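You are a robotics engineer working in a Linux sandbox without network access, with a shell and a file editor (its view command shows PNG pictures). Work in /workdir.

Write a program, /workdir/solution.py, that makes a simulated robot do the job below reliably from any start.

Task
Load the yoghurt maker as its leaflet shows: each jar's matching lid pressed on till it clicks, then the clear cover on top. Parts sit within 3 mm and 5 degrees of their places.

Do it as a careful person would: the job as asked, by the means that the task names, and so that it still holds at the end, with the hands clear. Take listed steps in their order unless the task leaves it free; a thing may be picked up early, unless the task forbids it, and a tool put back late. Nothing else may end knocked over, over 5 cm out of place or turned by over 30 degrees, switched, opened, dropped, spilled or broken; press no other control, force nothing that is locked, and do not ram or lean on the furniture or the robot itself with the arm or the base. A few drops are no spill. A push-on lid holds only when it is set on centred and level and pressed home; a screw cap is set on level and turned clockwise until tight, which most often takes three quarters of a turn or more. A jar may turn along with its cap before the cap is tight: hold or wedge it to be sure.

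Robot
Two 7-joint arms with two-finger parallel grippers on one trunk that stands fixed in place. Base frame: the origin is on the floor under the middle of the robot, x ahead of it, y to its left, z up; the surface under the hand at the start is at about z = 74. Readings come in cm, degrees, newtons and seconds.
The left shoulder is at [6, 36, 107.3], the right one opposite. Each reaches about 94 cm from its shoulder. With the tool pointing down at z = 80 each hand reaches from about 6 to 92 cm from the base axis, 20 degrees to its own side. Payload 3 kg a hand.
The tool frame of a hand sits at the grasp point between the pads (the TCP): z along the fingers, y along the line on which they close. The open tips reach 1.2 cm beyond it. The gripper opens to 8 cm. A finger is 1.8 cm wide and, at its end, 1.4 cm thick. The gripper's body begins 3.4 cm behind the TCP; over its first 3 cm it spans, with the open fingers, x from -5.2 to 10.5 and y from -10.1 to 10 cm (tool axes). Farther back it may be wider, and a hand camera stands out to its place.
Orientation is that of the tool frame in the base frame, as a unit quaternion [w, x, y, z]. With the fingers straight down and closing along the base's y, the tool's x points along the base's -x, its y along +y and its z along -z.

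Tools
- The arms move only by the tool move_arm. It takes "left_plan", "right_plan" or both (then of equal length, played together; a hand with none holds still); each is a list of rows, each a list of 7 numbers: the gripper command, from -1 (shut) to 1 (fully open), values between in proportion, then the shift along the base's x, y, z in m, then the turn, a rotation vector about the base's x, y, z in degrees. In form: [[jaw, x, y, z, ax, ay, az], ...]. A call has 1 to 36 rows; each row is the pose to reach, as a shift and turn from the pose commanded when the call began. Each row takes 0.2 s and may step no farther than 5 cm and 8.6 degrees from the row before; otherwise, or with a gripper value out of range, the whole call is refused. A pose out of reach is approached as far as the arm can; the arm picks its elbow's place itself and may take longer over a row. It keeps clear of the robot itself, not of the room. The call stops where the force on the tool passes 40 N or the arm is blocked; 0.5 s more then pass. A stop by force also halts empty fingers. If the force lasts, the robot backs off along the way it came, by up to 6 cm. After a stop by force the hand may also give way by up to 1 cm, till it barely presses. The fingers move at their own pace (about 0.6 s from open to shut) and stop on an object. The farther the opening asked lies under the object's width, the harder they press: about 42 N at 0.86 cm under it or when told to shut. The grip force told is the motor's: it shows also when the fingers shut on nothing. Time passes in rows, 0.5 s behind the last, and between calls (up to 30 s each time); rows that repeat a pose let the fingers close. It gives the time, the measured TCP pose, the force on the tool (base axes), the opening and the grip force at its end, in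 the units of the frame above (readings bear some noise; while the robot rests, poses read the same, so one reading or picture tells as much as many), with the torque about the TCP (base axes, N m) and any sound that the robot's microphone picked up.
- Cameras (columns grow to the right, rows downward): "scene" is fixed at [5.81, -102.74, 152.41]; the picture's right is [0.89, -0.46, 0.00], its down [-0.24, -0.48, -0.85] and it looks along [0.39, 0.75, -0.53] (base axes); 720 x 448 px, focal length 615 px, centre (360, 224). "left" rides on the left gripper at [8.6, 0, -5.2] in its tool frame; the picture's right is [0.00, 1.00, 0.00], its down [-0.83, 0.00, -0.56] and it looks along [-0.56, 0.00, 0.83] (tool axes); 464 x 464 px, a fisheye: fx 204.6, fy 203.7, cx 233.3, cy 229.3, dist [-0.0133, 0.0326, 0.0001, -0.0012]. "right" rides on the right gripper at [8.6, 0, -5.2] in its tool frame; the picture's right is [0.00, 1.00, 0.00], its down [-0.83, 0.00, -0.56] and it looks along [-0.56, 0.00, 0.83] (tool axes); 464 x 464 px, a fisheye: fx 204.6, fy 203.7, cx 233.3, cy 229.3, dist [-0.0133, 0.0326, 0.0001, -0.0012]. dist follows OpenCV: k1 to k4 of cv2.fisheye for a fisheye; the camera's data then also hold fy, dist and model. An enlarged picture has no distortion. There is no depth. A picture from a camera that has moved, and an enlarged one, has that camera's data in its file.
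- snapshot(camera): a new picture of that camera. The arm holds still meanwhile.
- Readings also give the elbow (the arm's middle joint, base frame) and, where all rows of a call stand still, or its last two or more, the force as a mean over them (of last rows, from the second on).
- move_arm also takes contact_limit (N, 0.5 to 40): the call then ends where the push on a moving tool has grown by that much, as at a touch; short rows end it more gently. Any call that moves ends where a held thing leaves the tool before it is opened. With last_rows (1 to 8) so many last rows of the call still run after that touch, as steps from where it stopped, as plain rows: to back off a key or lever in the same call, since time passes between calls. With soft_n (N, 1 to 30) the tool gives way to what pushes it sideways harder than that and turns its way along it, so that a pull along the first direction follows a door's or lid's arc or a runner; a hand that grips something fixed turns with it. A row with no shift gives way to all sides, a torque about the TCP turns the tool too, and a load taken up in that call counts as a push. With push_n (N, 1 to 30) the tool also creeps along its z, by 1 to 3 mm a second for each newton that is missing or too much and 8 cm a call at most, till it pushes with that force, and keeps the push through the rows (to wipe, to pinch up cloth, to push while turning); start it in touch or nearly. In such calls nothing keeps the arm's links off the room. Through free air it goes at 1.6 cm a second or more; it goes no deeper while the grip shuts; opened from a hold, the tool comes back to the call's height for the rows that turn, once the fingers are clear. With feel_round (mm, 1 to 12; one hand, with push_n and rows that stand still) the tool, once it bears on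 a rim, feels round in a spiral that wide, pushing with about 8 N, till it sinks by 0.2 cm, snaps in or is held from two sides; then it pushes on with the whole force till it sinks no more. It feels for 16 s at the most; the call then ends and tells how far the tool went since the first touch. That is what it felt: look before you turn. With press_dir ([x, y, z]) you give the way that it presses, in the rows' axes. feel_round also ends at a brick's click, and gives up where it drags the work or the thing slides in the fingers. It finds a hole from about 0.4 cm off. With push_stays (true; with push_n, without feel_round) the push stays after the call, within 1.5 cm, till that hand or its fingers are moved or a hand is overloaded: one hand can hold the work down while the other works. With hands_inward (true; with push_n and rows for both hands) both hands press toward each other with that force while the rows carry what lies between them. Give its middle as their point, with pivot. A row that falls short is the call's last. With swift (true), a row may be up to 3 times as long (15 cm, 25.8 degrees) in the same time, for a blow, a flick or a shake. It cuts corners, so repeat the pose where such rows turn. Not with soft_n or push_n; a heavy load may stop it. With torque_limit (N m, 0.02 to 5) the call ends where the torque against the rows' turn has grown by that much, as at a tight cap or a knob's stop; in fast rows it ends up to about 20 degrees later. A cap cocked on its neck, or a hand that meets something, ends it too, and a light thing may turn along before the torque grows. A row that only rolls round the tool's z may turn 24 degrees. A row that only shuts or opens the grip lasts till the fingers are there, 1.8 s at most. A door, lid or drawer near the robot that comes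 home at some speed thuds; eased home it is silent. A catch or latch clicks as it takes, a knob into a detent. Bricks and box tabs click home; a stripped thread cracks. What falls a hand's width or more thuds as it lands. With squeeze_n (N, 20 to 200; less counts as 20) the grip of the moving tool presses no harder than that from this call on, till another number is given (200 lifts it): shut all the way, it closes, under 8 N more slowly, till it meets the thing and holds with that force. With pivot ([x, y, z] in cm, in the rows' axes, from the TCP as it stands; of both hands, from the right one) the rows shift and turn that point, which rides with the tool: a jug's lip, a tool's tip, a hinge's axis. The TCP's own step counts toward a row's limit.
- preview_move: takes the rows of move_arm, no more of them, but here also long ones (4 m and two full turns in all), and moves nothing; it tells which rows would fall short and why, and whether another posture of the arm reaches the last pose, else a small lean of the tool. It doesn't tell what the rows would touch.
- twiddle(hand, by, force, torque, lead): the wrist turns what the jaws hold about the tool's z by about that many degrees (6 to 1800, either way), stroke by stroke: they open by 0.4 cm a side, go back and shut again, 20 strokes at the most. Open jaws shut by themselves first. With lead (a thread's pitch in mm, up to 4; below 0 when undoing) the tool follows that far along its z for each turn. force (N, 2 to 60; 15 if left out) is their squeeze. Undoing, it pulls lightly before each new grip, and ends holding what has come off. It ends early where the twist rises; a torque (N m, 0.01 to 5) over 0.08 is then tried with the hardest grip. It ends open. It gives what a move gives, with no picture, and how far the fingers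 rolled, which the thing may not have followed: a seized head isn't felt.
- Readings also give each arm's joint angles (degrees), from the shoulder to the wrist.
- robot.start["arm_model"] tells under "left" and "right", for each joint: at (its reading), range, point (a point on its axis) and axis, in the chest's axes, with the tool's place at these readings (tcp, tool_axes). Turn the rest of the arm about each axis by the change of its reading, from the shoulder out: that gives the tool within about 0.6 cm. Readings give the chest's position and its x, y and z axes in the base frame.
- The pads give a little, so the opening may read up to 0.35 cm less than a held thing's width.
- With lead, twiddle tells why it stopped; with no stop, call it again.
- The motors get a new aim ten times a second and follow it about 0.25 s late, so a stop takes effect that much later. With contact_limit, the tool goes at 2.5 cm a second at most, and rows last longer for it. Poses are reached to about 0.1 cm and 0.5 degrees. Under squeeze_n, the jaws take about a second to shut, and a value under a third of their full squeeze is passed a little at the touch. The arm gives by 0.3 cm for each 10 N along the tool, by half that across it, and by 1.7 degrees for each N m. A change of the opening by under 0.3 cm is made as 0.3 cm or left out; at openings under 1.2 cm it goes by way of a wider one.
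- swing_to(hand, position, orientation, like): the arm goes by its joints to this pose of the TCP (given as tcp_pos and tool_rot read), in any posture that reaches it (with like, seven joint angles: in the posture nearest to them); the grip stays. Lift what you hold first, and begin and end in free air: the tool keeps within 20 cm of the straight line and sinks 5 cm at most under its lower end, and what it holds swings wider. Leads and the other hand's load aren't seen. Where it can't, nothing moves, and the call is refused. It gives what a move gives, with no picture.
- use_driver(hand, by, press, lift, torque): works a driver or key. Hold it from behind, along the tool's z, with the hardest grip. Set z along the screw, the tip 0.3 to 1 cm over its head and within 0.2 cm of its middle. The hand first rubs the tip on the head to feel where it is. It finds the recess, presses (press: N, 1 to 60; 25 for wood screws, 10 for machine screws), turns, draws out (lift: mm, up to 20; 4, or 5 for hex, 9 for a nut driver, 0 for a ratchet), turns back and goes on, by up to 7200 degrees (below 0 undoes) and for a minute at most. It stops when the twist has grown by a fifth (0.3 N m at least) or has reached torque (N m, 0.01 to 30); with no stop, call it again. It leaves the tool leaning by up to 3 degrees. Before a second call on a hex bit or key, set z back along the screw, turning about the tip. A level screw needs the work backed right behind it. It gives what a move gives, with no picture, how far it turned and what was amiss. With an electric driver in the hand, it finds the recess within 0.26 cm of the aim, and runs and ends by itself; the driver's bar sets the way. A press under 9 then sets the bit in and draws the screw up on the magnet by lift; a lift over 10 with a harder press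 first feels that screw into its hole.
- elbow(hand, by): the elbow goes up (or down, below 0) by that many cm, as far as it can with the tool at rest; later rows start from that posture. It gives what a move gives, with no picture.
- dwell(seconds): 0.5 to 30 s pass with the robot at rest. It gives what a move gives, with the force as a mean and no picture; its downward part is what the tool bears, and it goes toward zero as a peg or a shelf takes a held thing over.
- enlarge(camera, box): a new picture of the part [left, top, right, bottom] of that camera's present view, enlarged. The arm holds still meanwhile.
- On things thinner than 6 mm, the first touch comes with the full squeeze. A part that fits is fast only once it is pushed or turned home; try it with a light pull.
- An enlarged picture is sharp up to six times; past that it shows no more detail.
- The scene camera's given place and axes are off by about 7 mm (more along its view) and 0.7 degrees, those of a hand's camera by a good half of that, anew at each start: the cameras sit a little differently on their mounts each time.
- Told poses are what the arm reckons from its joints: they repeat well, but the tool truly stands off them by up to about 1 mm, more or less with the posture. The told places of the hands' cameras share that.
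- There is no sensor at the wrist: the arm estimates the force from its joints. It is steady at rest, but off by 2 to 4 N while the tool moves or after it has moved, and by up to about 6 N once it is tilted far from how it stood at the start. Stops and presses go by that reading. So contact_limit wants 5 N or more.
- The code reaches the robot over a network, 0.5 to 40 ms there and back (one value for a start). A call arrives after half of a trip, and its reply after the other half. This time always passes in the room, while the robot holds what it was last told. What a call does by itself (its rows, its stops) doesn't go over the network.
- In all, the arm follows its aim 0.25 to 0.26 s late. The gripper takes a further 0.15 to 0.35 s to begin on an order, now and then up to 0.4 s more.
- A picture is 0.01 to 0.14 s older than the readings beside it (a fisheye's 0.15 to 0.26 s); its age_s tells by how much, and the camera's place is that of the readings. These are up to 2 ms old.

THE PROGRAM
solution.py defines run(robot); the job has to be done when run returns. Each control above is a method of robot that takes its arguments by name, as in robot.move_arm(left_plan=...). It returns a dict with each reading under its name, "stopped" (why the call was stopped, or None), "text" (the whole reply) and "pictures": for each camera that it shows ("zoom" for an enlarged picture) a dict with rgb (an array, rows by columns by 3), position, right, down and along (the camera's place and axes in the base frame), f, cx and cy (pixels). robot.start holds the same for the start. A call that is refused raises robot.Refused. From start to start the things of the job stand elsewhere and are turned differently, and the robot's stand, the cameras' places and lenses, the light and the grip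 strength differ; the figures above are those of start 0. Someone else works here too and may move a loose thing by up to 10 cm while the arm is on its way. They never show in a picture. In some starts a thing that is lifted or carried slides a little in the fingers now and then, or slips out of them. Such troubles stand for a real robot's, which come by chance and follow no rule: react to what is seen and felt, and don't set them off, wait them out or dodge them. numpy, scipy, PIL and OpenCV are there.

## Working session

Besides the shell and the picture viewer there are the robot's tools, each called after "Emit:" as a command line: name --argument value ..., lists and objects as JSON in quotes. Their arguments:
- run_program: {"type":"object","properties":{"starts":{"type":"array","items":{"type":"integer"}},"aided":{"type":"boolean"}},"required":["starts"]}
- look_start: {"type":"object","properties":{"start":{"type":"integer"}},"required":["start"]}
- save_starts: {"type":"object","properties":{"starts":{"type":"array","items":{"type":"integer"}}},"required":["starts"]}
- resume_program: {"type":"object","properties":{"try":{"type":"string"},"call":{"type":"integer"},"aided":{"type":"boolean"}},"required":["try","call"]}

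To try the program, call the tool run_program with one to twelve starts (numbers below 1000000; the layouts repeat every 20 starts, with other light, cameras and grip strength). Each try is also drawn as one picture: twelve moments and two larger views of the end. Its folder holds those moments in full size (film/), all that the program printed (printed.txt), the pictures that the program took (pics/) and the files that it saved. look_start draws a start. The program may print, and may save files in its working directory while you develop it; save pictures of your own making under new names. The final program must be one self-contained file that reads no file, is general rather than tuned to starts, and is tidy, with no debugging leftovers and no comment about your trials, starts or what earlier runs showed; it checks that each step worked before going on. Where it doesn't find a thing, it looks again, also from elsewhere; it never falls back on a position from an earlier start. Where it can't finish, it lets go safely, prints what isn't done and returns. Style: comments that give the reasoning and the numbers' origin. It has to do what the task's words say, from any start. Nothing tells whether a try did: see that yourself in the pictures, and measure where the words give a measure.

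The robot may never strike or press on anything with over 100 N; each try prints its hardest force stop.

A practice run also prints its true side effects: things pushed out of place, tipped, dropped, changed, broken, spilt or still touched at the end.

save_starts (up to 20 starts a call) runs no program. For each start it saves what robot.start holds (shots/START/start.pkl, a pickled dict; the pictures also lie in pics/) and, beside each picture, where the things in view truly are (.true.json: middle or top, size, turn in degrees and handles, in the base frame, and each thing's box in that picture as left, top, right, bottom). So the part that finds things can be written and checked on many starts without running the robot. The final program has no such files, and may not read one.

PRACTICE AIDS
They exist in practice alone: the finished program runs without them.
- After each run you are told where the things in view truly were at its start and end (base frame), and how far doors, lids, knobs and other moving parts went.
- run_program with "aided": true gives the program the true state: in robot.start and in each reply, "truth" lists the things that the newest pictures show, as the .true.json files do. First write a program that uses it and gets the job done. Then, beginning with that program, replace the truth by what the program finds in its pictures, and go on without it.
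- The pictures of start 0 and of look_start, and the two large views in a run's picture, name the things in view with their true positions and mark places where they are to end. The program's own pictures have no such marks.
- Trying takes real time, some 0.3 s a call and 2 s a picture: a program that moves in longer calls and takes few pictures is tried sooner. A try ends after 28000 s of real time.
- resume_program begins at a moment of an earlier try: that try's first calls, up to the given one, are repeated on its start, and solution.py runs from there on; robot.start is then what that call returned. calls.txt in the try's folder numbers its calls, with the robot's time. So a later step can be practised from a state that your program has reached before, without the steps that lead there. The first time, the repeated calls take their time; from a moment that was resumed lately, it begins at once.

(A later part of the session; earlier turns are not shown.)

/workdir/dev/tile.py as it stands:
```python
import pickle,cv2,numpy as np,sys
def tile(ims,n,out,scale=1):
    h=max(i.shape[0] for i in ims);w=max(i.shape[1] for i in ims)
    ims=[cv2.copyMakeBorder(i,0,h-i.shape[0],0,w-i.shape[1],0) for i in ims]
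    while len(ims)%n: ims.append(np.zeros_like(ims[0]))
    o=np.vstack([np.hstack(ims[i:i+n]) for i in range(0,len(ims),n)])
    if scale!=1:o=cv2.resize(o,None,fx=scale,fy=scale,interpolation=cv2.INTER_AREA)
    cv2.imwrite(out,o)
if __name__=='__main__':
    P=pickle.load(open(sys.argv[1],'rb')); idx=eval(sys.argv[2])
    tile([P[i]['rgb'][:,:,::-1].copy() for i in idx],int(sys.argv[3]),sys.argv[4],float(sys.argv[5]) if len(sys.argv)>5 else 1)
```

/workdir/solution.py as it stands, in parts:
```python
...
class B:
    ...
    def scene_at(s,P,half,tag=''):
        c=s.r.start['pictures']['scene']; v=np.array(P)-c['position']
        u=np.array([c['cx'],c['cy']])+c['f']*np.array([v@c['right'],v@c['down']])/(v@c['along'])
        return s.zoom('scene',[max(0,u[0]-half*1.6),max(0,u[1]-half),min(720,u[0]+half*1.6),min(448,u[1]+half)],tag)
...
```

View /workdir/dev/a.png

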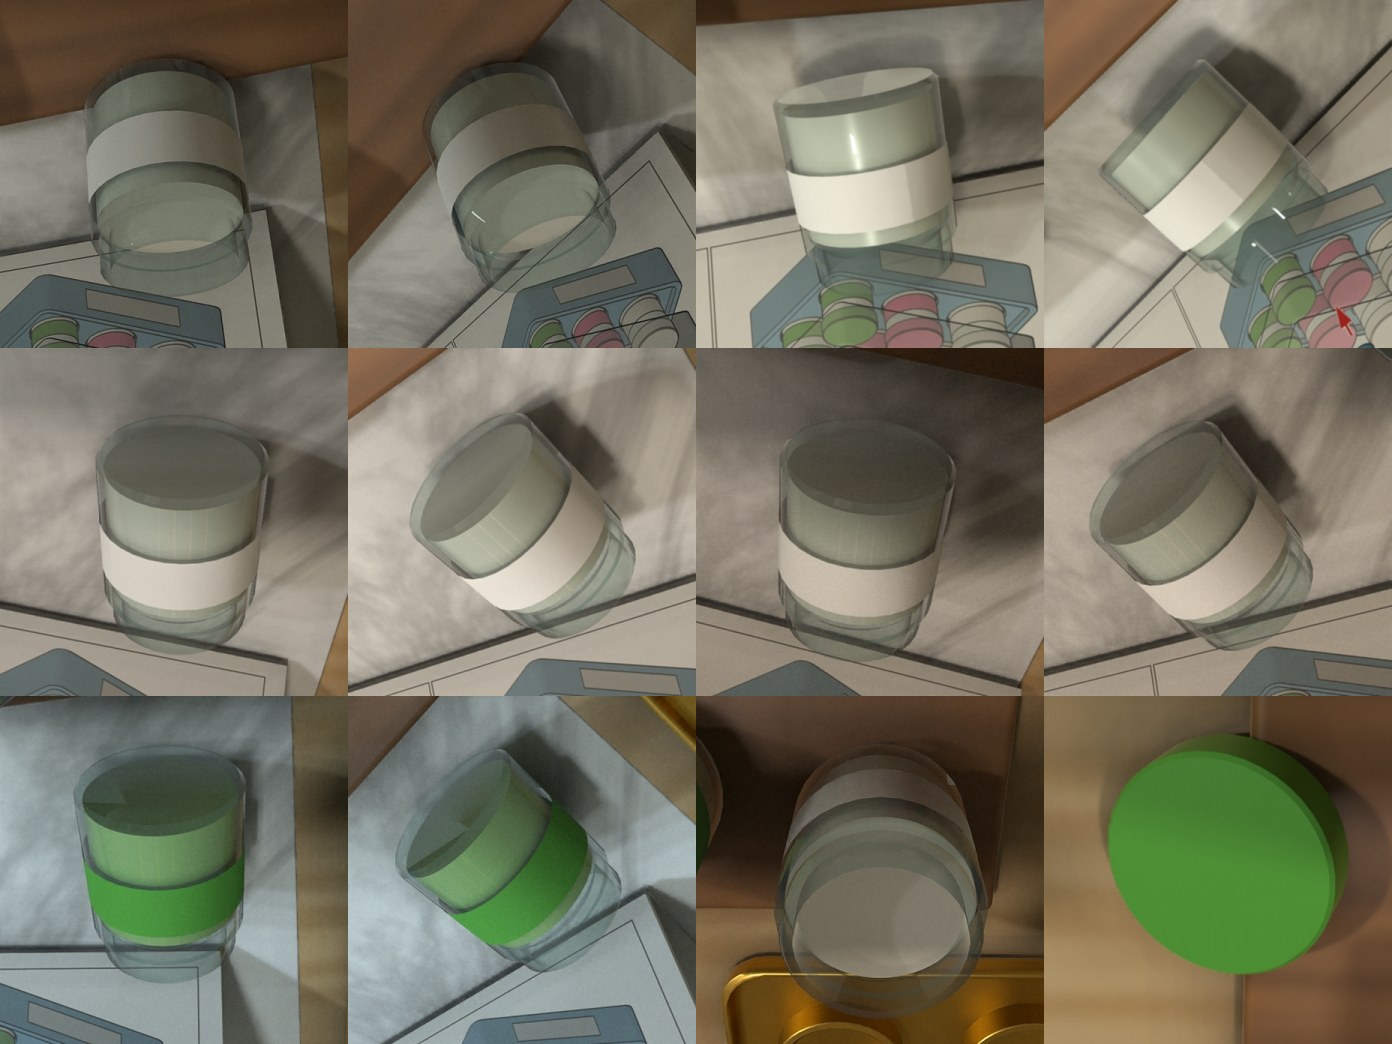

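View /workdir/dev/b.png

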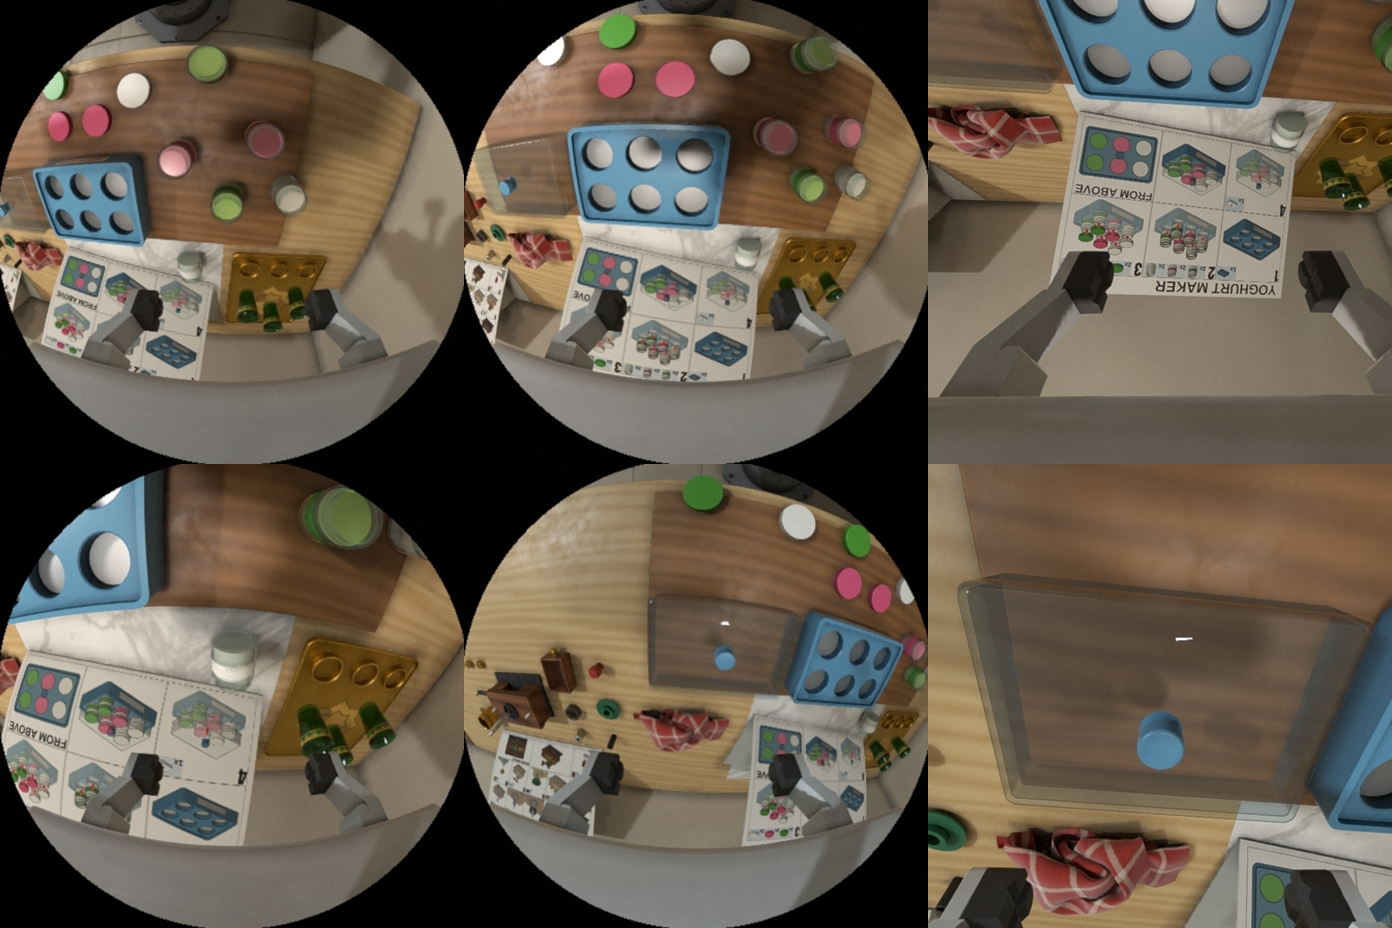

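```bash
cd /workdir; mkdir -p src
cat > src/10_head.py <<'E'
"""Load the yoghurt maker as its leaflet shows: jars, then lids, then the cover.

Lengths are in cm, angles in degrees, forces in newtons, all in the base frame.
"""
from dataclasses import dataclass, replace

import cv2
import numpy as np
from scipy.optimize import least_squares
from scipy.spatial.transform import Rotation

UP = np.array([0.0, 0.0, 1.0])
HANDS = ("left", "right")
COLOURS = ("white", "pink", "green")

# Sizes of the parts, measured in close-ups from calibrated hand cameras.
TABLE_Z = 74.0                  # given with the task
BOARD = 1.2                     # thickness of the board that the parts stand on
MAKER_HALF = (12.0, 8.3)        # the label is on the maker's -y wall
MAKER_H = 4.7                   # top of the rim, which surrounds the cover
WELL_PITCH, WELL_R = 7.5, 2.69
WELL_FLOOR, WELL_LIP = 2.2, 3.85    # the lip is where the well's chamfer ends
DECK = 4.2                      # the cover stands on this
JAR_R, JAR_H = 2.6, 6.2
LID_R, LID_H = 2.8, 1.3
LID_SEAT = 5.1                  # a clicked lid's lower edge over the jar's foot
COVER_HALF, COVER_H = (11.2, 7.5), 5.6
KNOB_R, KNOB_TOP = 1.4, 7.8


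# ---------------------------------------------------------------- geometry

def unit(v):
    return v / np.maximum(np.linalg.norm(v, axis=-1, keepdims=True), 1e-9)


def turn(rotvec):
    return Rotation.from_rotvec(rotvec, degrees=True).as_matrix()


def about_z(angle):
    return turn(angle * UP)


def heading(v):
    return float(np.degrees(np.arctan2(v[1], v[0])))


def wrap(angle, period=360.0):
    return (angle + period / 2) % period - period / 2


def angle_between(a, b):
    return float(np.degrees(np.arccos(np.clip(unit(a) @ unit(b), -1, 1))))


def upright_to(axis):
    """The smallest rotation that takes the vertical to this axis."""
    side = np.cross(UP, axis)
    if np.linalg.norm(side) < 1e-6:
        side = np.array([1.0, 0.0, 0.0])
    return turn(unit(side) * angle_between(UP, axis))


def grid(*ranges):
    return np.stack(np.meshgrid(*ranges, indexing="ij"), -1).reshape(-1, len(ranges))


@dataclass(eq=False)
class Thing:
    """A part. Its frame has the origin in the middle of its underside and z upward."""
    kind: str                   # jar, lid, cover, maker or leaflet
    pos: np.ndarray
    rot: np.ndarray
    colour: str = ""
    score: float = 0.0          # how well its outline matched the pictures

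    @property
    def axis(self):
        return self.rot[:, 2]

    @property
    def lean(self):
        return angle_between(self.axis, UP)

    @property
    def name(self):
        return f"{self.colour} {self.kind}".strip()

    def at(self, local):
        return self.pos + np.asarray(local, float) @ self.rot.T

    def local(self, points):
        return (points - self.pos) @ self.rot

E
cat > src/20_view.py <<'E'

# ---------------------------------------------------------------- pictures

def lookup(image, uv):
    """Bilinear samples at any array of pixel places; zero outside the picture."""
    flat = np.ascontiguousarray(uv, np.float32).reshape(-1, 2)
    width = 1024                # cv2.remap takes no side longer than 32767
    padded = np.vstack([flat, np.zeros((-len(flat) % width + width, 2), np.float32)])
    out = cv2.remap(image, padded.reshape(-1, width, 2), None, cv2.INTER_LINEAR)
    return out.reshape(len(padded), -1)[:len(flat)].reshape(uv.shape[:-1] + image.shape[2:])


class View:
    """A picture and its camera.

    `mount` is the camera's error in its own axes (cm, then a rotation vector).
    All views of one camera share that array, so calibrating it mends them all.
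    """

    def __init__(self, picture, mount, tool=None):
        self.pic, self.mount, self.tool = picture, mount, tool
        self.rgb = picture["rgb"].astype(np.float32)
        self.fisheye = picture.get("model") == "fisheye"
        self.told_axes = np.array([picture[k] for k in ("right", "down", "along")], float).T
        self._fields = {}

    def camera(self, mount=None):
        mount = self.mount if mount is None else mount
        return (np.asarray(self.pic["position"]) + self.told_axes @ mount[:3],
                self.told_axes @ turn(mount[3:]))

    @property
    def eye(self):
        return self.camera()[0]

    def project(self, points, mount=None):
        eye, axes = self.camera(mount)
        v = (points - eye.astype(points.dtype)) @ axes.astype(points.dtype)
        x, y, z = v[..., 0], v[..., 1], v[..., 2]
        if self.fisheye:
            r = np.sqrt(x * x + y * y) + 1e-6
            t = np.arctan2(r, z)
            k, t2 = [float(c) for c in self.pic["dist"]], t * t
            s = t * (1 + t2 * (k[0] + t2 * (k[1] + t2 * (k[2] + t2 * k[3])))) / r
        else:
            s = 1 / np.maximum(z, 1e-3)
        f = self.pic["f"]
        return np.stack([self.pic["cx"] + f * s * x,
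                         self.pic["cy"] + self.pic.get("fy", f) * s * y], -1)

    def sees(self, points, margin=3):
        """Which points are in the picture and not behind the hand's own body."""
        uv = self.project(points)
        size = np.array(self.rgb.shape[1::-1])
        ok = (uv > margin).all(-1) & (uv < size - 1 - margin).all(-1)
        if self.fisheye:        # the lit circle ends at the picture's sides
            ok &= np.linalg.norm(uv - size / 2, axis=-1) < size[0] / 2 - 4 - margin
        if self.tool is not None:   # the body hides all beyond 72 degrees off the tool's z
            ray = (points - self.eye) @ self.tool
            ok &= ray[..., 2] > -0.32 * ray[..., 0]
        return ok

    def pixels_per_cm(self, point):
        return self.pic["f"] / np.linalg.norm(point - self.eye)

    def blueness(self):
        """Blue against red: 0.3 to 0.4 on the maker, about 0 on grey, less on wood.

        A ratio, so the hand's shadow doesn't change it."""
        if "blue" not in self._fields:
            rgb = cv2.GaussianBlur(self.rgb, (0, 0), 0.8) + 4
            self._fields["blue"] = (rgb[..., 2] - rgb[..., 0]) / (rgb[..., 2] + rgb[..., 0])
        return self._fields["blue"]

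    def edges(self, blur=0):
        """Edge field: strength (0 to 1) times (cos, sin) of twice the gradient's angle.

        Doubling the angle makes it blind to which side is the brighter one, and
        lets clutter that crosses an outline at random average out to zero."""
        if 0 not in self._fields:
            log = np.log(cv2.GaussianBlur(self.rgb, (0, 0), 0.7 if self.fisheye else 1.2) + 10)
            grey = log.mean(-1, keepdims=True)
            image = grey + 2.5 * (log - grey)       # shadows change grey, not hue
            gx, gy = (cv2.Sobel(image, cv2.CV_32F, i, 1 - i, scale=1 / 8) for i in (1, 0))
            field = np.stack([(gx * gx - gy * gy).mean(-1), 2 * (gx * gy).mean(-1)], -1)
            size = np.linalg.norm(field, axis=-1, keepdims=True) + 1e-9
            half = 0.04 if self.fisheye else 0.02   # a faint glass edge, per pixel
            self._fields[0] = field / size * np.sqrt(size) / (np.sqrt(size) + half)
        if blur not in self._fields:
            self._fields[blur] = cv2.GaussianBlur(self._fields[0], (0, 0), blur)
        return self._fields[blur]

E
cat > src/30_maker.py <<'E'

# ---------------------------------------------------------------- the maker

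WELLS = grid(np.array([-1, 0, 1]) * WELL_PITCH, np.array([-0.5, 0.5]) * WELL_PITCH)


def well_floor(maker, well):
    return maker.at([*WELLS[well], WELL_FLOOR])


def find_maker(views):
    """Match a blue slab with six holes to the pictures laid flat at the deck's height."""
    step, z = 0.5, TABLE_Z + BOARD + DECK
    xs, ys = np.arange(10, 110, step), np.arange(-75, 75, step)
    plane = grid(xs, ys, [z]).reshape(len(xs), len(ys), 3)
    blue = sum(np.clip((lookup(v.blueness(), v.project(plane)) - 0.08) / 0.12, 0, 1) * v.sees(plane)
               for v in views) / np.maximum(sum(1.0 * v.sees(plane) for v in views), 1)
    span = np.arange(-16, 16.1, step)
    best = (-1.0, None, None)
    for yaw in np.arange(-180, 0, 3.0):
        xy = grid(span, span) @ about_z(yaw)[:2, :2]
        shape = (np.abs(xy) < MAKER_HALF).all(1)
        shape &= np.linalg.norm(xy[:, None] - WELLS, axis=-1).min(1) > WELL_R - 0.4
        match = cv2.matchTemplate(blue.astype(np.float32), shape.reshape(len(span), -1).astype(np.float32),
                                  cv2.TM_CCOEFF) / (shape.sum() * (1 - shape.mean()))
        i, j = np.unravel_index(match.argmax(), match.shape)
        if match[i, j] > best[0]:
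            best = (float(match[i, j]), np.array([xs[i] + 16, ys[j] + 16, TABLE_Z + BOARD]), yaw)
    # A perfect match gives 1; the leaflet's drawings of the maker give under 0.2.
    return Thing("maker", best[1], about_z(best[2]), score=best[0]) if best[0] > 0.25 else None


def maker_outline(eye, open_wells):
    """Points where blue borders on something else as seen from `eye` (maker's frame),
    and the level direction toward the blue side at each."""
    points, inward = [], []
    a = np.linspace(0, 2 * np.pi, 40, endpoint=False)
    radial = np.stack([np.cos(a), np.sin(a), 0 * a], -1)
    # A well's metal floor shows where the floor's circle and the lip's circle overlap.
    for well in open_wells:
        for z, other in ((WELL_FLOOR, WELL_LIP), (WELL_LIP, WELL_FLOOR)):
            p = [*WELLS[well], z] + WELL_R * radial
            through = eye + (p - eye) * (other - eye[2]) / (z - eye[2])
            clear = np.linalg.norm(through[:, :2] - WELLS[well], axis=1) < WELL_R - 0.1
            points.append(p[clear])
            inward.append(radial[clear])
    # The rim's outer edge counts where its wall is turned away from the camera.
    for k, sign in grid([0, 1], [-1, 1]):
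        out = sign * np.eye(3)[k]
        if eye @ out < MAKER_HALF[k] - 0.5:
            along = np.arange(2 - MAKER_HALF[1 - k], MAKER_HALF[1 - k] - 1.9, 0.5)
            points.append(out * (MAKER_HALF[k] - RIM_BEVEL) + MAKER_H * UP + along[:, None] * np.eye(3)[1 - k])
            inward.append(np.tile(-out, (len(along), 1)))
    return np.vstack(points), np.vstack(inward)


def blue_edges(view, maker, open_wells, reach, hidden):
    """Search across the maker's outline, `reach` cm each way, for the step to blue."""
    local, inward = maker_outline(maker.local(view.eye), open_wells)
    world = maker.at(local)
    reach = max(2.0, reach * view.pixels_per_cm(maker.pos))
    keep = view.sees(world, margin=reach + 2) & ~hidden(view.eye, world)
    local, inward, world = local[keep], inward[keep], world[keep]
    uv = view.project(world)
    tangent = unit(view.project(maker.at(local + 0.01 * np.cross(inward, UP))) - uv)
    normal = tangent[:, ::-1] * [1, -1]
    normal *= np.sign(((view.project(maker.at(local + 0.01 * inward)) - uv) * normal).sum(1))[:, None]
    steps = np.arange(-reach - 1, reach + 1.01, 0.25)
    rays = uv[:, None] + steps[:, None] * normal[:, None]
    blue = lookup(view.blueness(), rays)
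    rise = blue[:, 8:] - blue[:, :-8]
    # The ratio's step lies toward the darker side, so take the colour's own
    # steepest change within 1.5 pixels of it.
    colour = lookup(view.rgb, rays)
    change = np.linalg.norm(colour[:, 8:] - colour[:, :-8], axis=-1)
    near = np.abs(np.arange(rise.shape[1]) - rise.argmax(1)[:, None]) <= 6
    found = uv + steps[4:-4][(change * near).argmax(1)][:, None] * normal
    strong = rise.max(1) > 0.04
    return local[strong], found[strong], normal[strong], len(local)


def fit_maker(maker, views, open_wells=range(6), mounts=(), hidden=None, reaches=(0.8, 0.4, 0.2, 0.12)):
    """Refine the maker's place and yaw. Given `mounts`, also solve for these camera
    errors and for the maker's height. The score is the share of the outline that fits."""
    hidden = hidden or (lambda eye, points: np.zeros(len(points), bool))
    start = maker

    def moved(x):
        return replace(start, pos=start.pos + x[:3] * [1, 1, bool(mounts)], rot=about_z(x[3]) @ start.rot)

    def mount_of(view, x):
        for i, mount in enumerate(mounts):
            if mount is view.mount:
                return x[4 + 6 * i:10 + 6 * i]
        return view.mount

    def misfit(x):
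        guess = moved(x)
        return np.concatenate([((v.project(guess.at(p), mount_of(v, x)) - uv) * n).sum(1)
                               / v.pixels_per_cm(start.pos) for v, (p, uv, n, _) in zip(views, seen)])

    def residual(x):
        # Edges scatter by 0.03 cm, but their errors go together within a picture,
        # so the priors (mounts: 0.4 cm and 0.4 degrees as told) are weighted up.
        e = misfit(x) / scale
        prior = [x[:2] / 2, [(moved(x).pos[2] - TABLE_Z - BOARD) / 0.02 * bool(mounts), x[2] / 2, x[3] / 5], x[4:] / 0.15]
        return np.concatenate([np.sign(e) * np.sqrt(np.log1p(e * e))] + prior)

    x = np.concatenate([np.zeros(4)] + list(mounts))
    for reach in reaches:
        scale = max(0.04, reach / 4)
        seen = [blue_edges(v, maker, open_wells, reach, hidden) for v in views]
        x = least_squares(residual, x, max_nfev=12).x
        maker = moved(x)
        for i, mount in enumerate(mounts):
            mount[:] = x[4 + 6 * i:10 + 6 * i]
    return replace(maker, score=(np.abs(misfit(x)) < 0.08).sum() / max(60, sum(s[3] for s in seen)))


def face_label(maker, views):
    """Turn the maker's frame so that the pale label is on its -y wall; None if neither
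    long wall was seen."""
    vote = 0.0
    for sign in (-1, 1):
        wall = maker.at(grid(np.arange(-4, 4.1), [sign * MAKER_HALF[1]], [1.8, 2.4, 3.0]))
        for view in views:
            facing = unit(view.eye - wall.mean(0)) @ (sign * maker.rot[:, 1])
            if facing > 0.15 and view.sees(wall).all():
                rim = maker.at(grid(np.arange(-4, 4.1), [sign * (MAKER_HALF[1] - 0.35)], [MAKER_H]))
                drop = np.median(lookup(view.blueness(), view.project(rim))) - np.median(
                    lookup(view.blueness(), view.project(wall)))
                vote += -sign * facing * np.clip(drop - 0.15, -0.15, 0.15)   # the label drops it by 0.3
    if abs(vote) < 0.02:
        return None
    return maker if vote > 0 else replace(maker, rot=about_z(180) @ maker.rot)

E
sed -i 's/^DECK = 4.2 /RIM_BEVEL = 0.05\nDECK = 4.2 /' src/10_head.py
cat > dev/lib.py <<'E'
import glob,pickle,time,sys
sys.path.insert(0,'/workdir/dev')
for _f in sorted(glob.glob('/workdir/src/*.py')): exec(compile(open(_f).read(),_f,'exec'))
from tile import tile
np.set_printoptions(precision=2,suppress=True,linewidth=170)
def load(run):
    P=pickle.load(open(run+'/pics.pkl','rb')); m={k:np.zeros(6) for k in('left','right','scene')}; V=[]
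    for p in P:
        st=p['state']; d={h:np.linalg.norm(p['position']-st[h+'_tcp_pos']) for h in HANDS}; h=min(d,key=d.get)
        if d[h]>15: v=View(p,m['scene']); h='scene'
        else:
            q=st[h+'_tool_rot']; v=View(p,m[h],Rotation.from_quat([*q[1:],q[0]]).as_matrix()); v.tcp=np.array(st[h+'_tcp_pos'])
        v.hand=h; v.tag=p['tag']; V.append(v)
    return V,m
def dots(im,uv,col,s=1,r=12):
    for u in uv.reshape(-1,2):
        if np.all(np.abs(u)<5000): cv2.circle(im,(int(round((u[0]*s+(s-1)/2)*16)),int(round((u[1]*s+(s-1)/2)*16))),r,col,-1,cv2.LINE_AA,4)
def bgr(v,s=1,g=1): return cv2.resize(np.clip(v.rgb[:,:,::-1]*g,0,255).astype(np.uint8),None,fx=s,fy=s)
E
cat > dev/t1.py <<'E'
from lib import *
import json
for s in range(20):
    d=pickle.load(open(f'shots/{s}/start.pkl','rb'))
    V=[View(d['pictures'][c],np.zeros(6),None if c=='scene' else np.diag([-1.,1,-1])) for c in('left','right','scene')]
    t=[t for c in('scene','left','right') for t in json.load(open(f'shots/{s}/pics/000_{c}.true.json'))['things'] if t['name']=='yoghurt maker'][0]
    m=find_maker(V); l=face_label(m,V)
    print(s,round(m.score,2),m.pos[:2]-t['centre'][:2],None if l is None else round(wrap(heading(l.rot[:,0])-t['yaw'])),end=' ; ')
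print()
cal={}
for s in (2,3,7,10,12,18):
    V,m=load(f'runs/009_start{s}'); T=pickle.load(open(f'runs/009_start{s}/truth.pkl','rb'))[0]
    t=[t for t in T if t['name']=='yoghurt maker'][0]; t0=time.time()
    mk=find_maker(V[:3]); Z=[v for v in V if v.tag=='svz']
    mk=fit_maker(mk,Z,mounts=[m['left'],m['right']],reaches=(1.2,0.8,0.5,0.3,0.15,0.12))
    mk=face_label(mk,[v for v in V if v.tag in('sv','svz')])
    print(s,mk.pos-[*t['centre'][:2],75.2],round(heading(mk.rot[:,0])-t['yaw'],2),round(mk.score,2),m['left'],m['right'],round(time.time()-t0,1))
    print('    ',[ (fit_maker(mk,[v],reaches=(.3,.15)).pos-mk.pos)[:2].round(2).tolist() for v in Z])
    cal[s]=(m,mk.pos,mk.rot)
pickle.dump(cal,open('dev/cal.pkl','wb'))
E
python3 dev/t1.py
```

```text
0 0.77 [-0.9 -0.2] 0 ; 1 0.6 [-0.8 -0.4] None ; 2 0.64 [0.  0.1] 0 ; 3 0.6 [-1.2 -0.4] 2 ; 4 0.75 [-0.8 -1.4] -2 ; 5 0.68 [-0.4 -0.6] -180 ; 6 0.75 [ 0.1 -0.5] -2 ; 7 0.74 [-0.5  0.1] -1 ; 8 0.65 [-0.5 -0.2] -1 ; 9 0.73 [-0.6 -0.3] -2 ; 10 0.74 [-0.2  0.1] 0 ; 11 0.7 [-0.7  0. ] 0 ; 12 0.64 [-0.7 -0.6] None ; 13 0.67 [0.2 0. ] -2 ; 14 0.78 [-0.1  0.3] -1 ; 15 0.78 [0.4 0.2] 0 ; 16 0.71 [-0.1  0.6] None ; 17 0.79 [-0.1 -0.7] 0 ; 18 0.68 [ 0.  -0.4] None ; 19 0.77 [ 0.2 -0.2] -2 ; 
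2 [-0.01  0.01 -0.04] 0.07 0.88 [ 0.25  0.08 -0.12 -0.12 -0.22  0.07] [ 0.12 -0.07 -0.02  0.26  0.12 -0.66] 0.5
     [[0.06, 0.02], [-0.01, 0.0], [-0.02, 0.02], [-0.01, -0.01], [0.01, -0.01], [-0.03, 0.0]]
3 [-0.05  0.04 -0.02] -0.19 0.92 [ 0.01  0.27  0.01  0.23 -0.07 -0.12] [-0.08  0.09  0.15 -0.43  0.28 -0.15] 0.5
     [[0.02, 0.01], [-0.01, 0.0], [-0.02, 0.0], [-0.02, -0.01], [0.01, 0.01], [0.01, -0.01]]
7 [ 0.11  0.13 -0.05] 0.14 0.86 [-0.05 -0.13  0.06 -0.33  0.24  0.28] [ 0.18  0.21  0.2   0.    0.   -0.42] 0.5
     [[0.05, -0.01], [-0.02, 0.05], [-0.01, 0.03], [-0.0, -0.0], [0.01, -0.04], [-0.05, 0.0]]
10 [-0.03 -0.   -0.01] -0.55 0.9 [-0.17  0.1  -0.5   0.02 -0.2   0.21] [ 0.02  0.35  0.49  0.1  -0.01  0.28] 0.5
     [[0.06, 0.01], [-0.01, 0.03], [-0.01, 0.01], [-0.01, -0.01], [0.0, -0.01], [-0.01, 0.01]]
12 [-0.03 -0.07 -0.01] -0.24 0.93 [ 0.18 -0.32  0.33  0.03  0.38 -0.21] [ 0.13 -0.16 -0.35 -0.64  0.16  0.31] 0.4
     [[0.01, 0.02], [-0.0, -0.02], [-0.01, -0.01], [-0.0, -0.01], [0.0, 0.01], [0.0, -0.01]]
18 [-0.04  0.03  0.01] -0.2 0.94 [ 0.29  0.3  -0.11 -0.34  0.2  -0.3 ] [ 0.08  0.08  0.29  0.23 -0.02 -0.37] 0.4
     [[0.01, 0.0], [-0.0, 0.0], [-0.01, 0.01], [-0.0, -0.0], [0.01, -0.0], [-0.01, -0.01]]
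```

```bash
cd /workdir; cat > src/40_outline.py <<'E'

# ---------------------------------------------------------------- outlines of loose parts

# Edges of the round parts. Circles: radius, height, and the side (+1 above, -1 below)
# from which the whole circle shows; otherwise only its near arc does. Walls: radius
# and the heights between which their silhouette shows. Last comes each edge's weight.
CIRCLES = {
    "jar": [(2.62, 1.9, 0, 1.0), (2.62, 3.5, 0, 1.0), (2.3, 4.3, 1, 1.0), (2.3, 0.3, -1, 1.0), (2.45, 6.2, 1, 0.5)],
    "lid": [(2.75, 1.3, 1, 1.0), (2.8, 0.0, -1, 1.0)],
}
WALLS = {
    "jar": [(2.62, 1.9, 3.5, 1.0), (2.3, 0.3, 1.8, 1.0)],
    "lid": [(2.8, 0.0, 1.2, 1.0)],
}


def round_outline(kind, pos, rot, eye, spacing):
    """Edge points, tangents and weights (poses x points) of a round part seen from `eye`."""
    axis, offset = rot[:, None, :, 2], (eye - pos)[:, None].astype(np.float32)
    height = (offset * axis).sum(-1)
    radial = offset - height[..., None] * axis
    away = np.linalg.norm(radial, axis=-1) + 1e-6
    front = unit(radial + 1e-4 * rot[:, None, :, 0])
    side = np.cross(axis, front)
    points, tangents, weights = [], [], []
    for radius, z, whole, weight in CIRCLES[kind]:
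        a = np.linspace(0, 2 * np.pi, int(2 * np.pi * radius / spacing), endpoint=False, dtype=np.float32)[:, None]
        points.append(z * axis + radius * (np.cos(a) * front + np.sin(a) * side))
        tangents.append(np.cos(a) * side - np.sin(a) * front)
        weights.append(weight * ((np.cos(a.T) * away > radius) | (whole * (height - z) > 0)))
    for radius, low, high, weight in WALLS[kind]:
        cos = np.minimum(radius / away, 1)[..., None]
        z = np.arange(low + spacing / 2, high, spacing, dtype=np.float32)[:, None]
        for sign in (-1, 1):
            points.append(z * axis + radius * (cos * front + sign * np.sqrt(1 - cos * cos) * side))
            tangents.append(0 * z + axis)
            weights.append(weight * (away > radius + 0 * z.T))
    return pos[:, None] + np.concatenate(points, 1), np.concatenate(tangents, 1), np.concatenate(weights, 1)


def match(kind, pos, rot, views, blur=0.0, spacing=0.4):
    """For each pose the mean edge strength (up to 1) along the part's outline.

    `blur` (cm) widens the edges, for searching with coarse steps."""
    pos, rot = pos.astype(np.float32), rot.astype(np.float32)
    total, count, full = np.zeros((3, len(pos)))
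    for view in views:
        points, tangents, weights = round_outline(kind, pos, rot, view.eye, spacing)
        full = np.maximum(full, weights.sum(1))
        weights = weights * view.sees(points)
        uv = view.project(points)
        du, dv = np.moveaxis(view.project(points + np.float32(0.05) * tangents) - uv, -1, 0)
        pixels = blur * view.pixels_per_cm(pos.mean(0))
        field = lookup(view.edges(2.0 ** round(np.log2(pixels)) if pixels > 0.7 else 0), uv)
        along = (field[..., 0] * (dv * dv - du * du) - field[..., 1] * 2 * du * dv) / (du * du + dv * dv + 1e-9)
        total += (weights * along).sum(1)
        count += weights.sum(1)
    return total / np.maximum(count, 0.8 * full + 1e-6)


def refine(thing, views, shift, lean, frame=np.eye(3), rounds=10, tries=120):
    """Climb to the best matching pose near that of `thing` (cross-entropy search).

    `shift` (cm) and `lean` (degrees) give the doubt along and about the axes of `frame`;
    a zero holds that freedom fixed. The part turns about its middle."""
    rng = np.random.default_rng(0)
    doubt = np.concatenate([np.broadcast_to(shift, 3), np.broadcast_to(lean, 3)]).astype(float)
    middle = MIDDLE[thing.kind] * UP

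    def poses(x):
        rot = turn(x[:, 3:] @ frame.T) @ thing.rot
        return thing.at(middle) + x[:, :3] @ frame.T - rot @ middle, rot

    mean, spread = np.zeros(6), np.diag(doubt)
    for _ in range(rounds):
        x = mean + rng.standard_normal((tries, len(spread))) @ spread
        width = np.sqrt((spread[:, :3] ** 2).sum(0).max())
        score = match(thing.kind, *poses(x), views, blur=0.4 * width)
        score -= 0.002 * ((x / np.maximum(doubt, 1e-6)) ** 2).sum(1)     # settles what the edges leave open
        best = x[np.argsort(-score)[:tries // 8]]
        spread = np.linalg.qr(np.vstack([(best - best.mean(0)) / np.sqrt(len(best)), 0.45 * spread]), mode="r")
        mean = best.mean(0)
    pos, rot = poses(mean[None])
    return replace(thing, pos=pos[0], rot=rot[0], score=float(match(thing.kind, pos, rot, views)[0]))


MIDDLE = {"jar": JAR_H / 2, "lid": LID_H / 2}
E
cat >> dev/lib.py <<'E'
def load_cal(s):
    V,m=load(f'runs/009_start{s}'); c,p,r=pickle.load(open('dev/cal.pkl','rb'))[s]
    for h in HANDS: m[h][:]=c[h]
    T={}
    for L in pickle.load(open(f'runs/009_start{s}/truth.pkl','rb')):
        for t in L:
            if 'centre' in t: T[(t['name'],tuple(t['centre']))]=t
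    return V,Thing('maker',p,r),list(T.values())
def overlay(v,things,s=1,g=1.5,col=(0,0,255)):
    im=bgr(v,s,g)
    for t in things:
        p,_,w=(outline if 'outline' in globals() else round_outline)(t.kind,t.pos[None].astype(np.float32),t.rot[None].astype(np.float32),v.eye,0.3)
        dots(im,v.project(p[w>0]),col,s)
    return im
E
cat > dev/t2.py <<'E'
from lib import *
ims=[]; data=[]
for s,ax in((18,[1,0,0]),(7,[1,0,0]),(12,[1,0,0]),(3,[.94,0,.33]),(2,[.4,0,.9])):
    V,mk,T=load_cal(s); t=[t for t in T if 'yoghurt jar' in t['name'] and t['tilt']>5][0]
    Z=[v for v in V if v.tag=='oddz' and v.hand=='left']; R=upright_to(unit(np.array(ax,float)))
    j=Thing('jar',np.array(t['centre'])-3.1*R[:,2],R); t0=time.time()
    j=refine(j,Z,0.25,6,rounds=14)
    print(s,j.at([0,0,3.1])-t['centre'],j.axis,round(j.lean,1),round(j.score,2),round(time.time()-t0,2))
    ims.append(overlay(Z[0],[j])); data.append((j,Z))
V,m=load('runs/005_start4'); m['left'][:]=pickle.load(open('dev/cal4.pkl','rb'))[0]
j=refine(Thing('jar',np.array([59.3,29.2,75.2]),np.eye(3)),V[23:25],[.1,.1,0],0); print(j.pos,j.score); ims.append(overlay(V[23],[j]))
data.append((j,V[23:25]))
tile(ims,3,'dev/a.png')
# scan of circles
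C0=dict(CIRCLES);W0=dict(WALLS); maps=[]
for j,Z in (data[0],data[1],data[-1]):
    for whole in(0,):
        rs=np.arange(1.8,3.0,.03); zs=np.arange(-.5,6.8,.03); M=np.zeros((len(zs),len(rs)))
        for k,r in enumerate(rs):
            CIRCLES['jar']=[(r,0,whole,1.)]; WALLS['jar']=[]
            M[:,k]=match('jar',j.pos+zs[:,None]*j.axis,np.tile(j.rot,(len(zs),1,1)),Z,spacing=.15)
        from scipy.ndimage import maximum_filter
        pk=np.argwhere((M==maximum_filter(M,7))&(M>.2))
        print([(round(rs[b],2).item(),round(zs[a],2).item(),round(M[a,b],2).item()) for a,b in pk])
E
python3 dev/t2.py
```

```text
18 [ 0.05 -0.04  0.06] [ 1.    0.04 -0.01] 90.5 0.54 0.15
7 [0.23 0.24 0.15] [ 1.   -0.02 -0.01] 90.6 0.47 0.13
12 [ 0.04 -0.08  0.11] [ 0.99 -0.1  -0.01] 90.5 0.45 0.13
3 [0.04 0.02 0.1 ] [0.94 0.16 0.31] 71.9 0.45 0.13
2 [0.08 0.   0.16] [0.46 0.03 0.89] 27.5 0.36 0.13
[59.47 29.33 75.2 ] 0.440038496464995
[(2.4, -0.14, 0.37), (2.58, 0.04, 0.45), (1.8, 0.19, 0.24), (2.34, 0.28, 0.65), (2.58, 1.96, 0.79), (2.31, 1.99, 0.7), (2.28, 2.14, 0.72), (2.13, 2.26, 0.72), (1.92, 2.38, 0.65), (2.55, 3.79, 0.84), (2.34, 4.3, 0.78), (2.61, 4.66, 0.43), (1.8, 4.84, 0.49), (2.58, 4.84, 0.52), (1.8, 5.02, 0.45), (2.4, 5.08, 0.49), (2.04, 5.2, 0.42), (2.04, 5.38, 0.41), (2.31, 6.01, 0.54), (2.16, 6.13, 0.52)]
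[(2.4, -0.14, 0.38), (2.34, 0.25, 0.69), (2.61, 1.9, 0.81), (2.19, 2.2, 0.66), (2.58, 3.76, 0.72), (2.28, 4.36, 0.58), (2.16, 4.6, 0.58), (2.61, 4.72, 0.56), (2.04, 4.84, 0.49), (2.58, 4.87, 0.54), (1.83, 4.96, 0.47), (2.34, 4.96, 0.59), (2.04, 5.29, 0.54), (2.25, 5.47, 0.39), (2.34, 5.92, 0.64), (1.8, 6.46, 0.37)]
[(1.8, -0.38, 0.37), (2.28, -0.29, 0.62), (2.61, -0.29, 0.81), (2.67, -0.08, 0.82), (2.7, 0.34, 0.71), (1.83, 0.37, 0.23), (2.52, 0.46, 0.66), (1.86, 0.67, 0.25), (2.64, 0.79, 0.66), (1.89, 1.03, 0.28), (2.37, 1.06, 0.6), (1.89, 1.21, 0.31), (1.92, 1.45, 0.35), (2.4, 1.9, 0.4), (2.67, 1.93, 0.84), (1.95, 2.05, 0.52), (1.98, 2.17, 0.52), (2.43, 2.29, 0.44), (2.43, 2.59, 0.47), (2.73, 2.71, 0.47), (2.01, 2.74, 0.53), (2.73, 2.95, 0.44), (2.46, 3.19, 0.72), (2.07, 3.58, 0.52), (2.67, 3.73, 0.8), (2.43, 3.79, 0.68), (1.86, 3.85, 0.23), (2.49, 3.94, 0.67), (2.67, 4.3, 0.62), (2.13, 4.39, 0.52), (2.34, 4.81, 0.62), (2.55, 4.81, 0.7), (1.8, 4.9, 0.21), (2.1, 4.9, 0.56), (2.46, 5.08, 0.68), (2.7, 5.14, 0.67), (2.13, 5.29, 0.47), (2.13, 5.47, 0.48), (2.73, 5.62, 0.58), (2.55, 5.74, 0.52), (2.16, 5.8, 0.47), (2.73, 5.98, 0.48), (2.52, 6.22, 0.5), (2.19, 6.28, 0.55), (2.55, 6.52, 0.43), (2.76, 6.61, 0.39), (2.46, 6.76, 0.42)]
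```

View /workdir/dev/a.png

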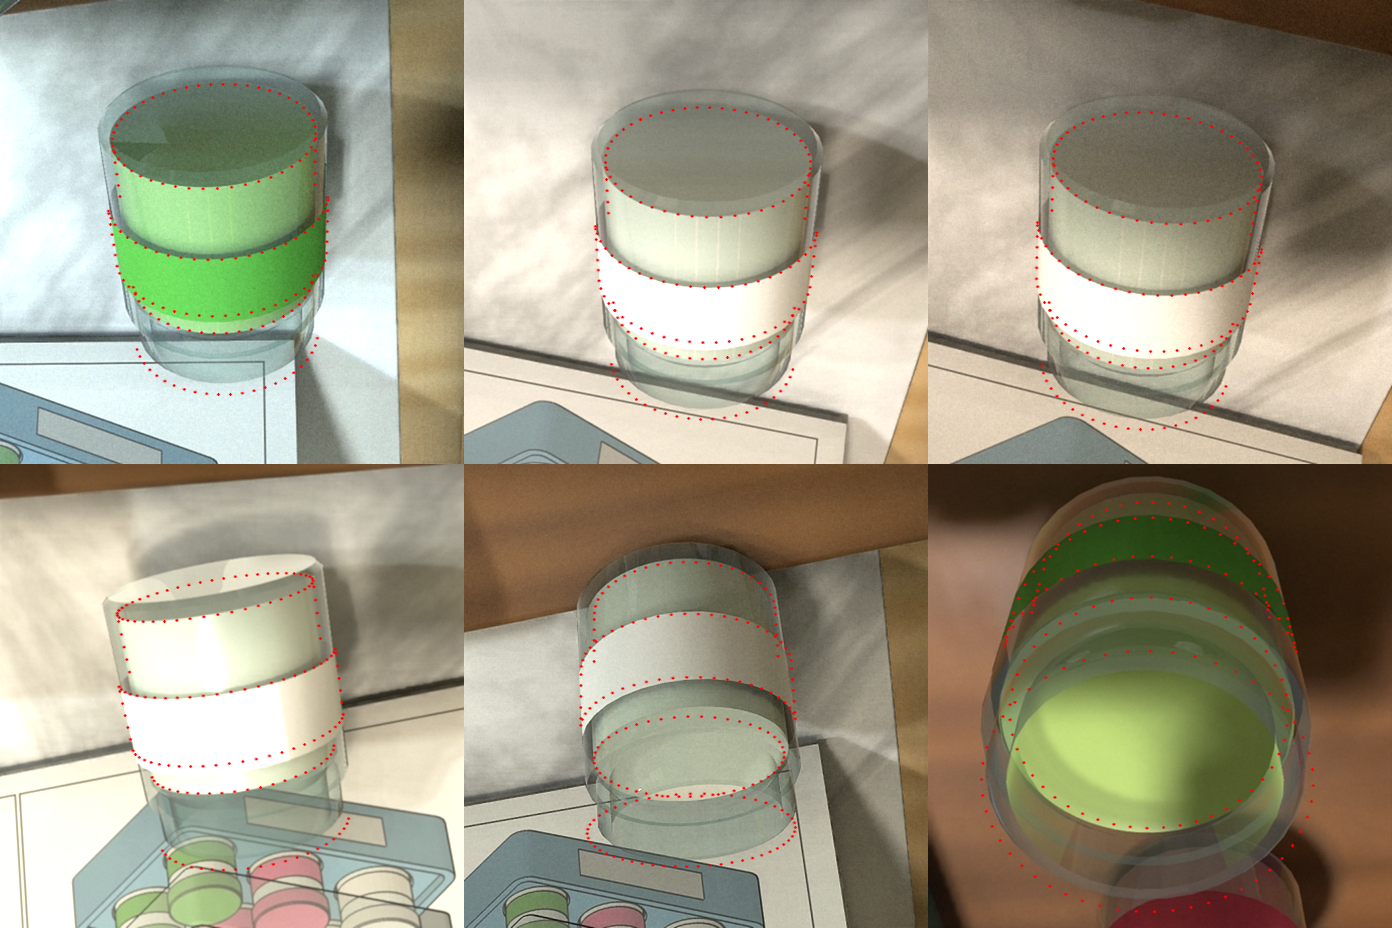

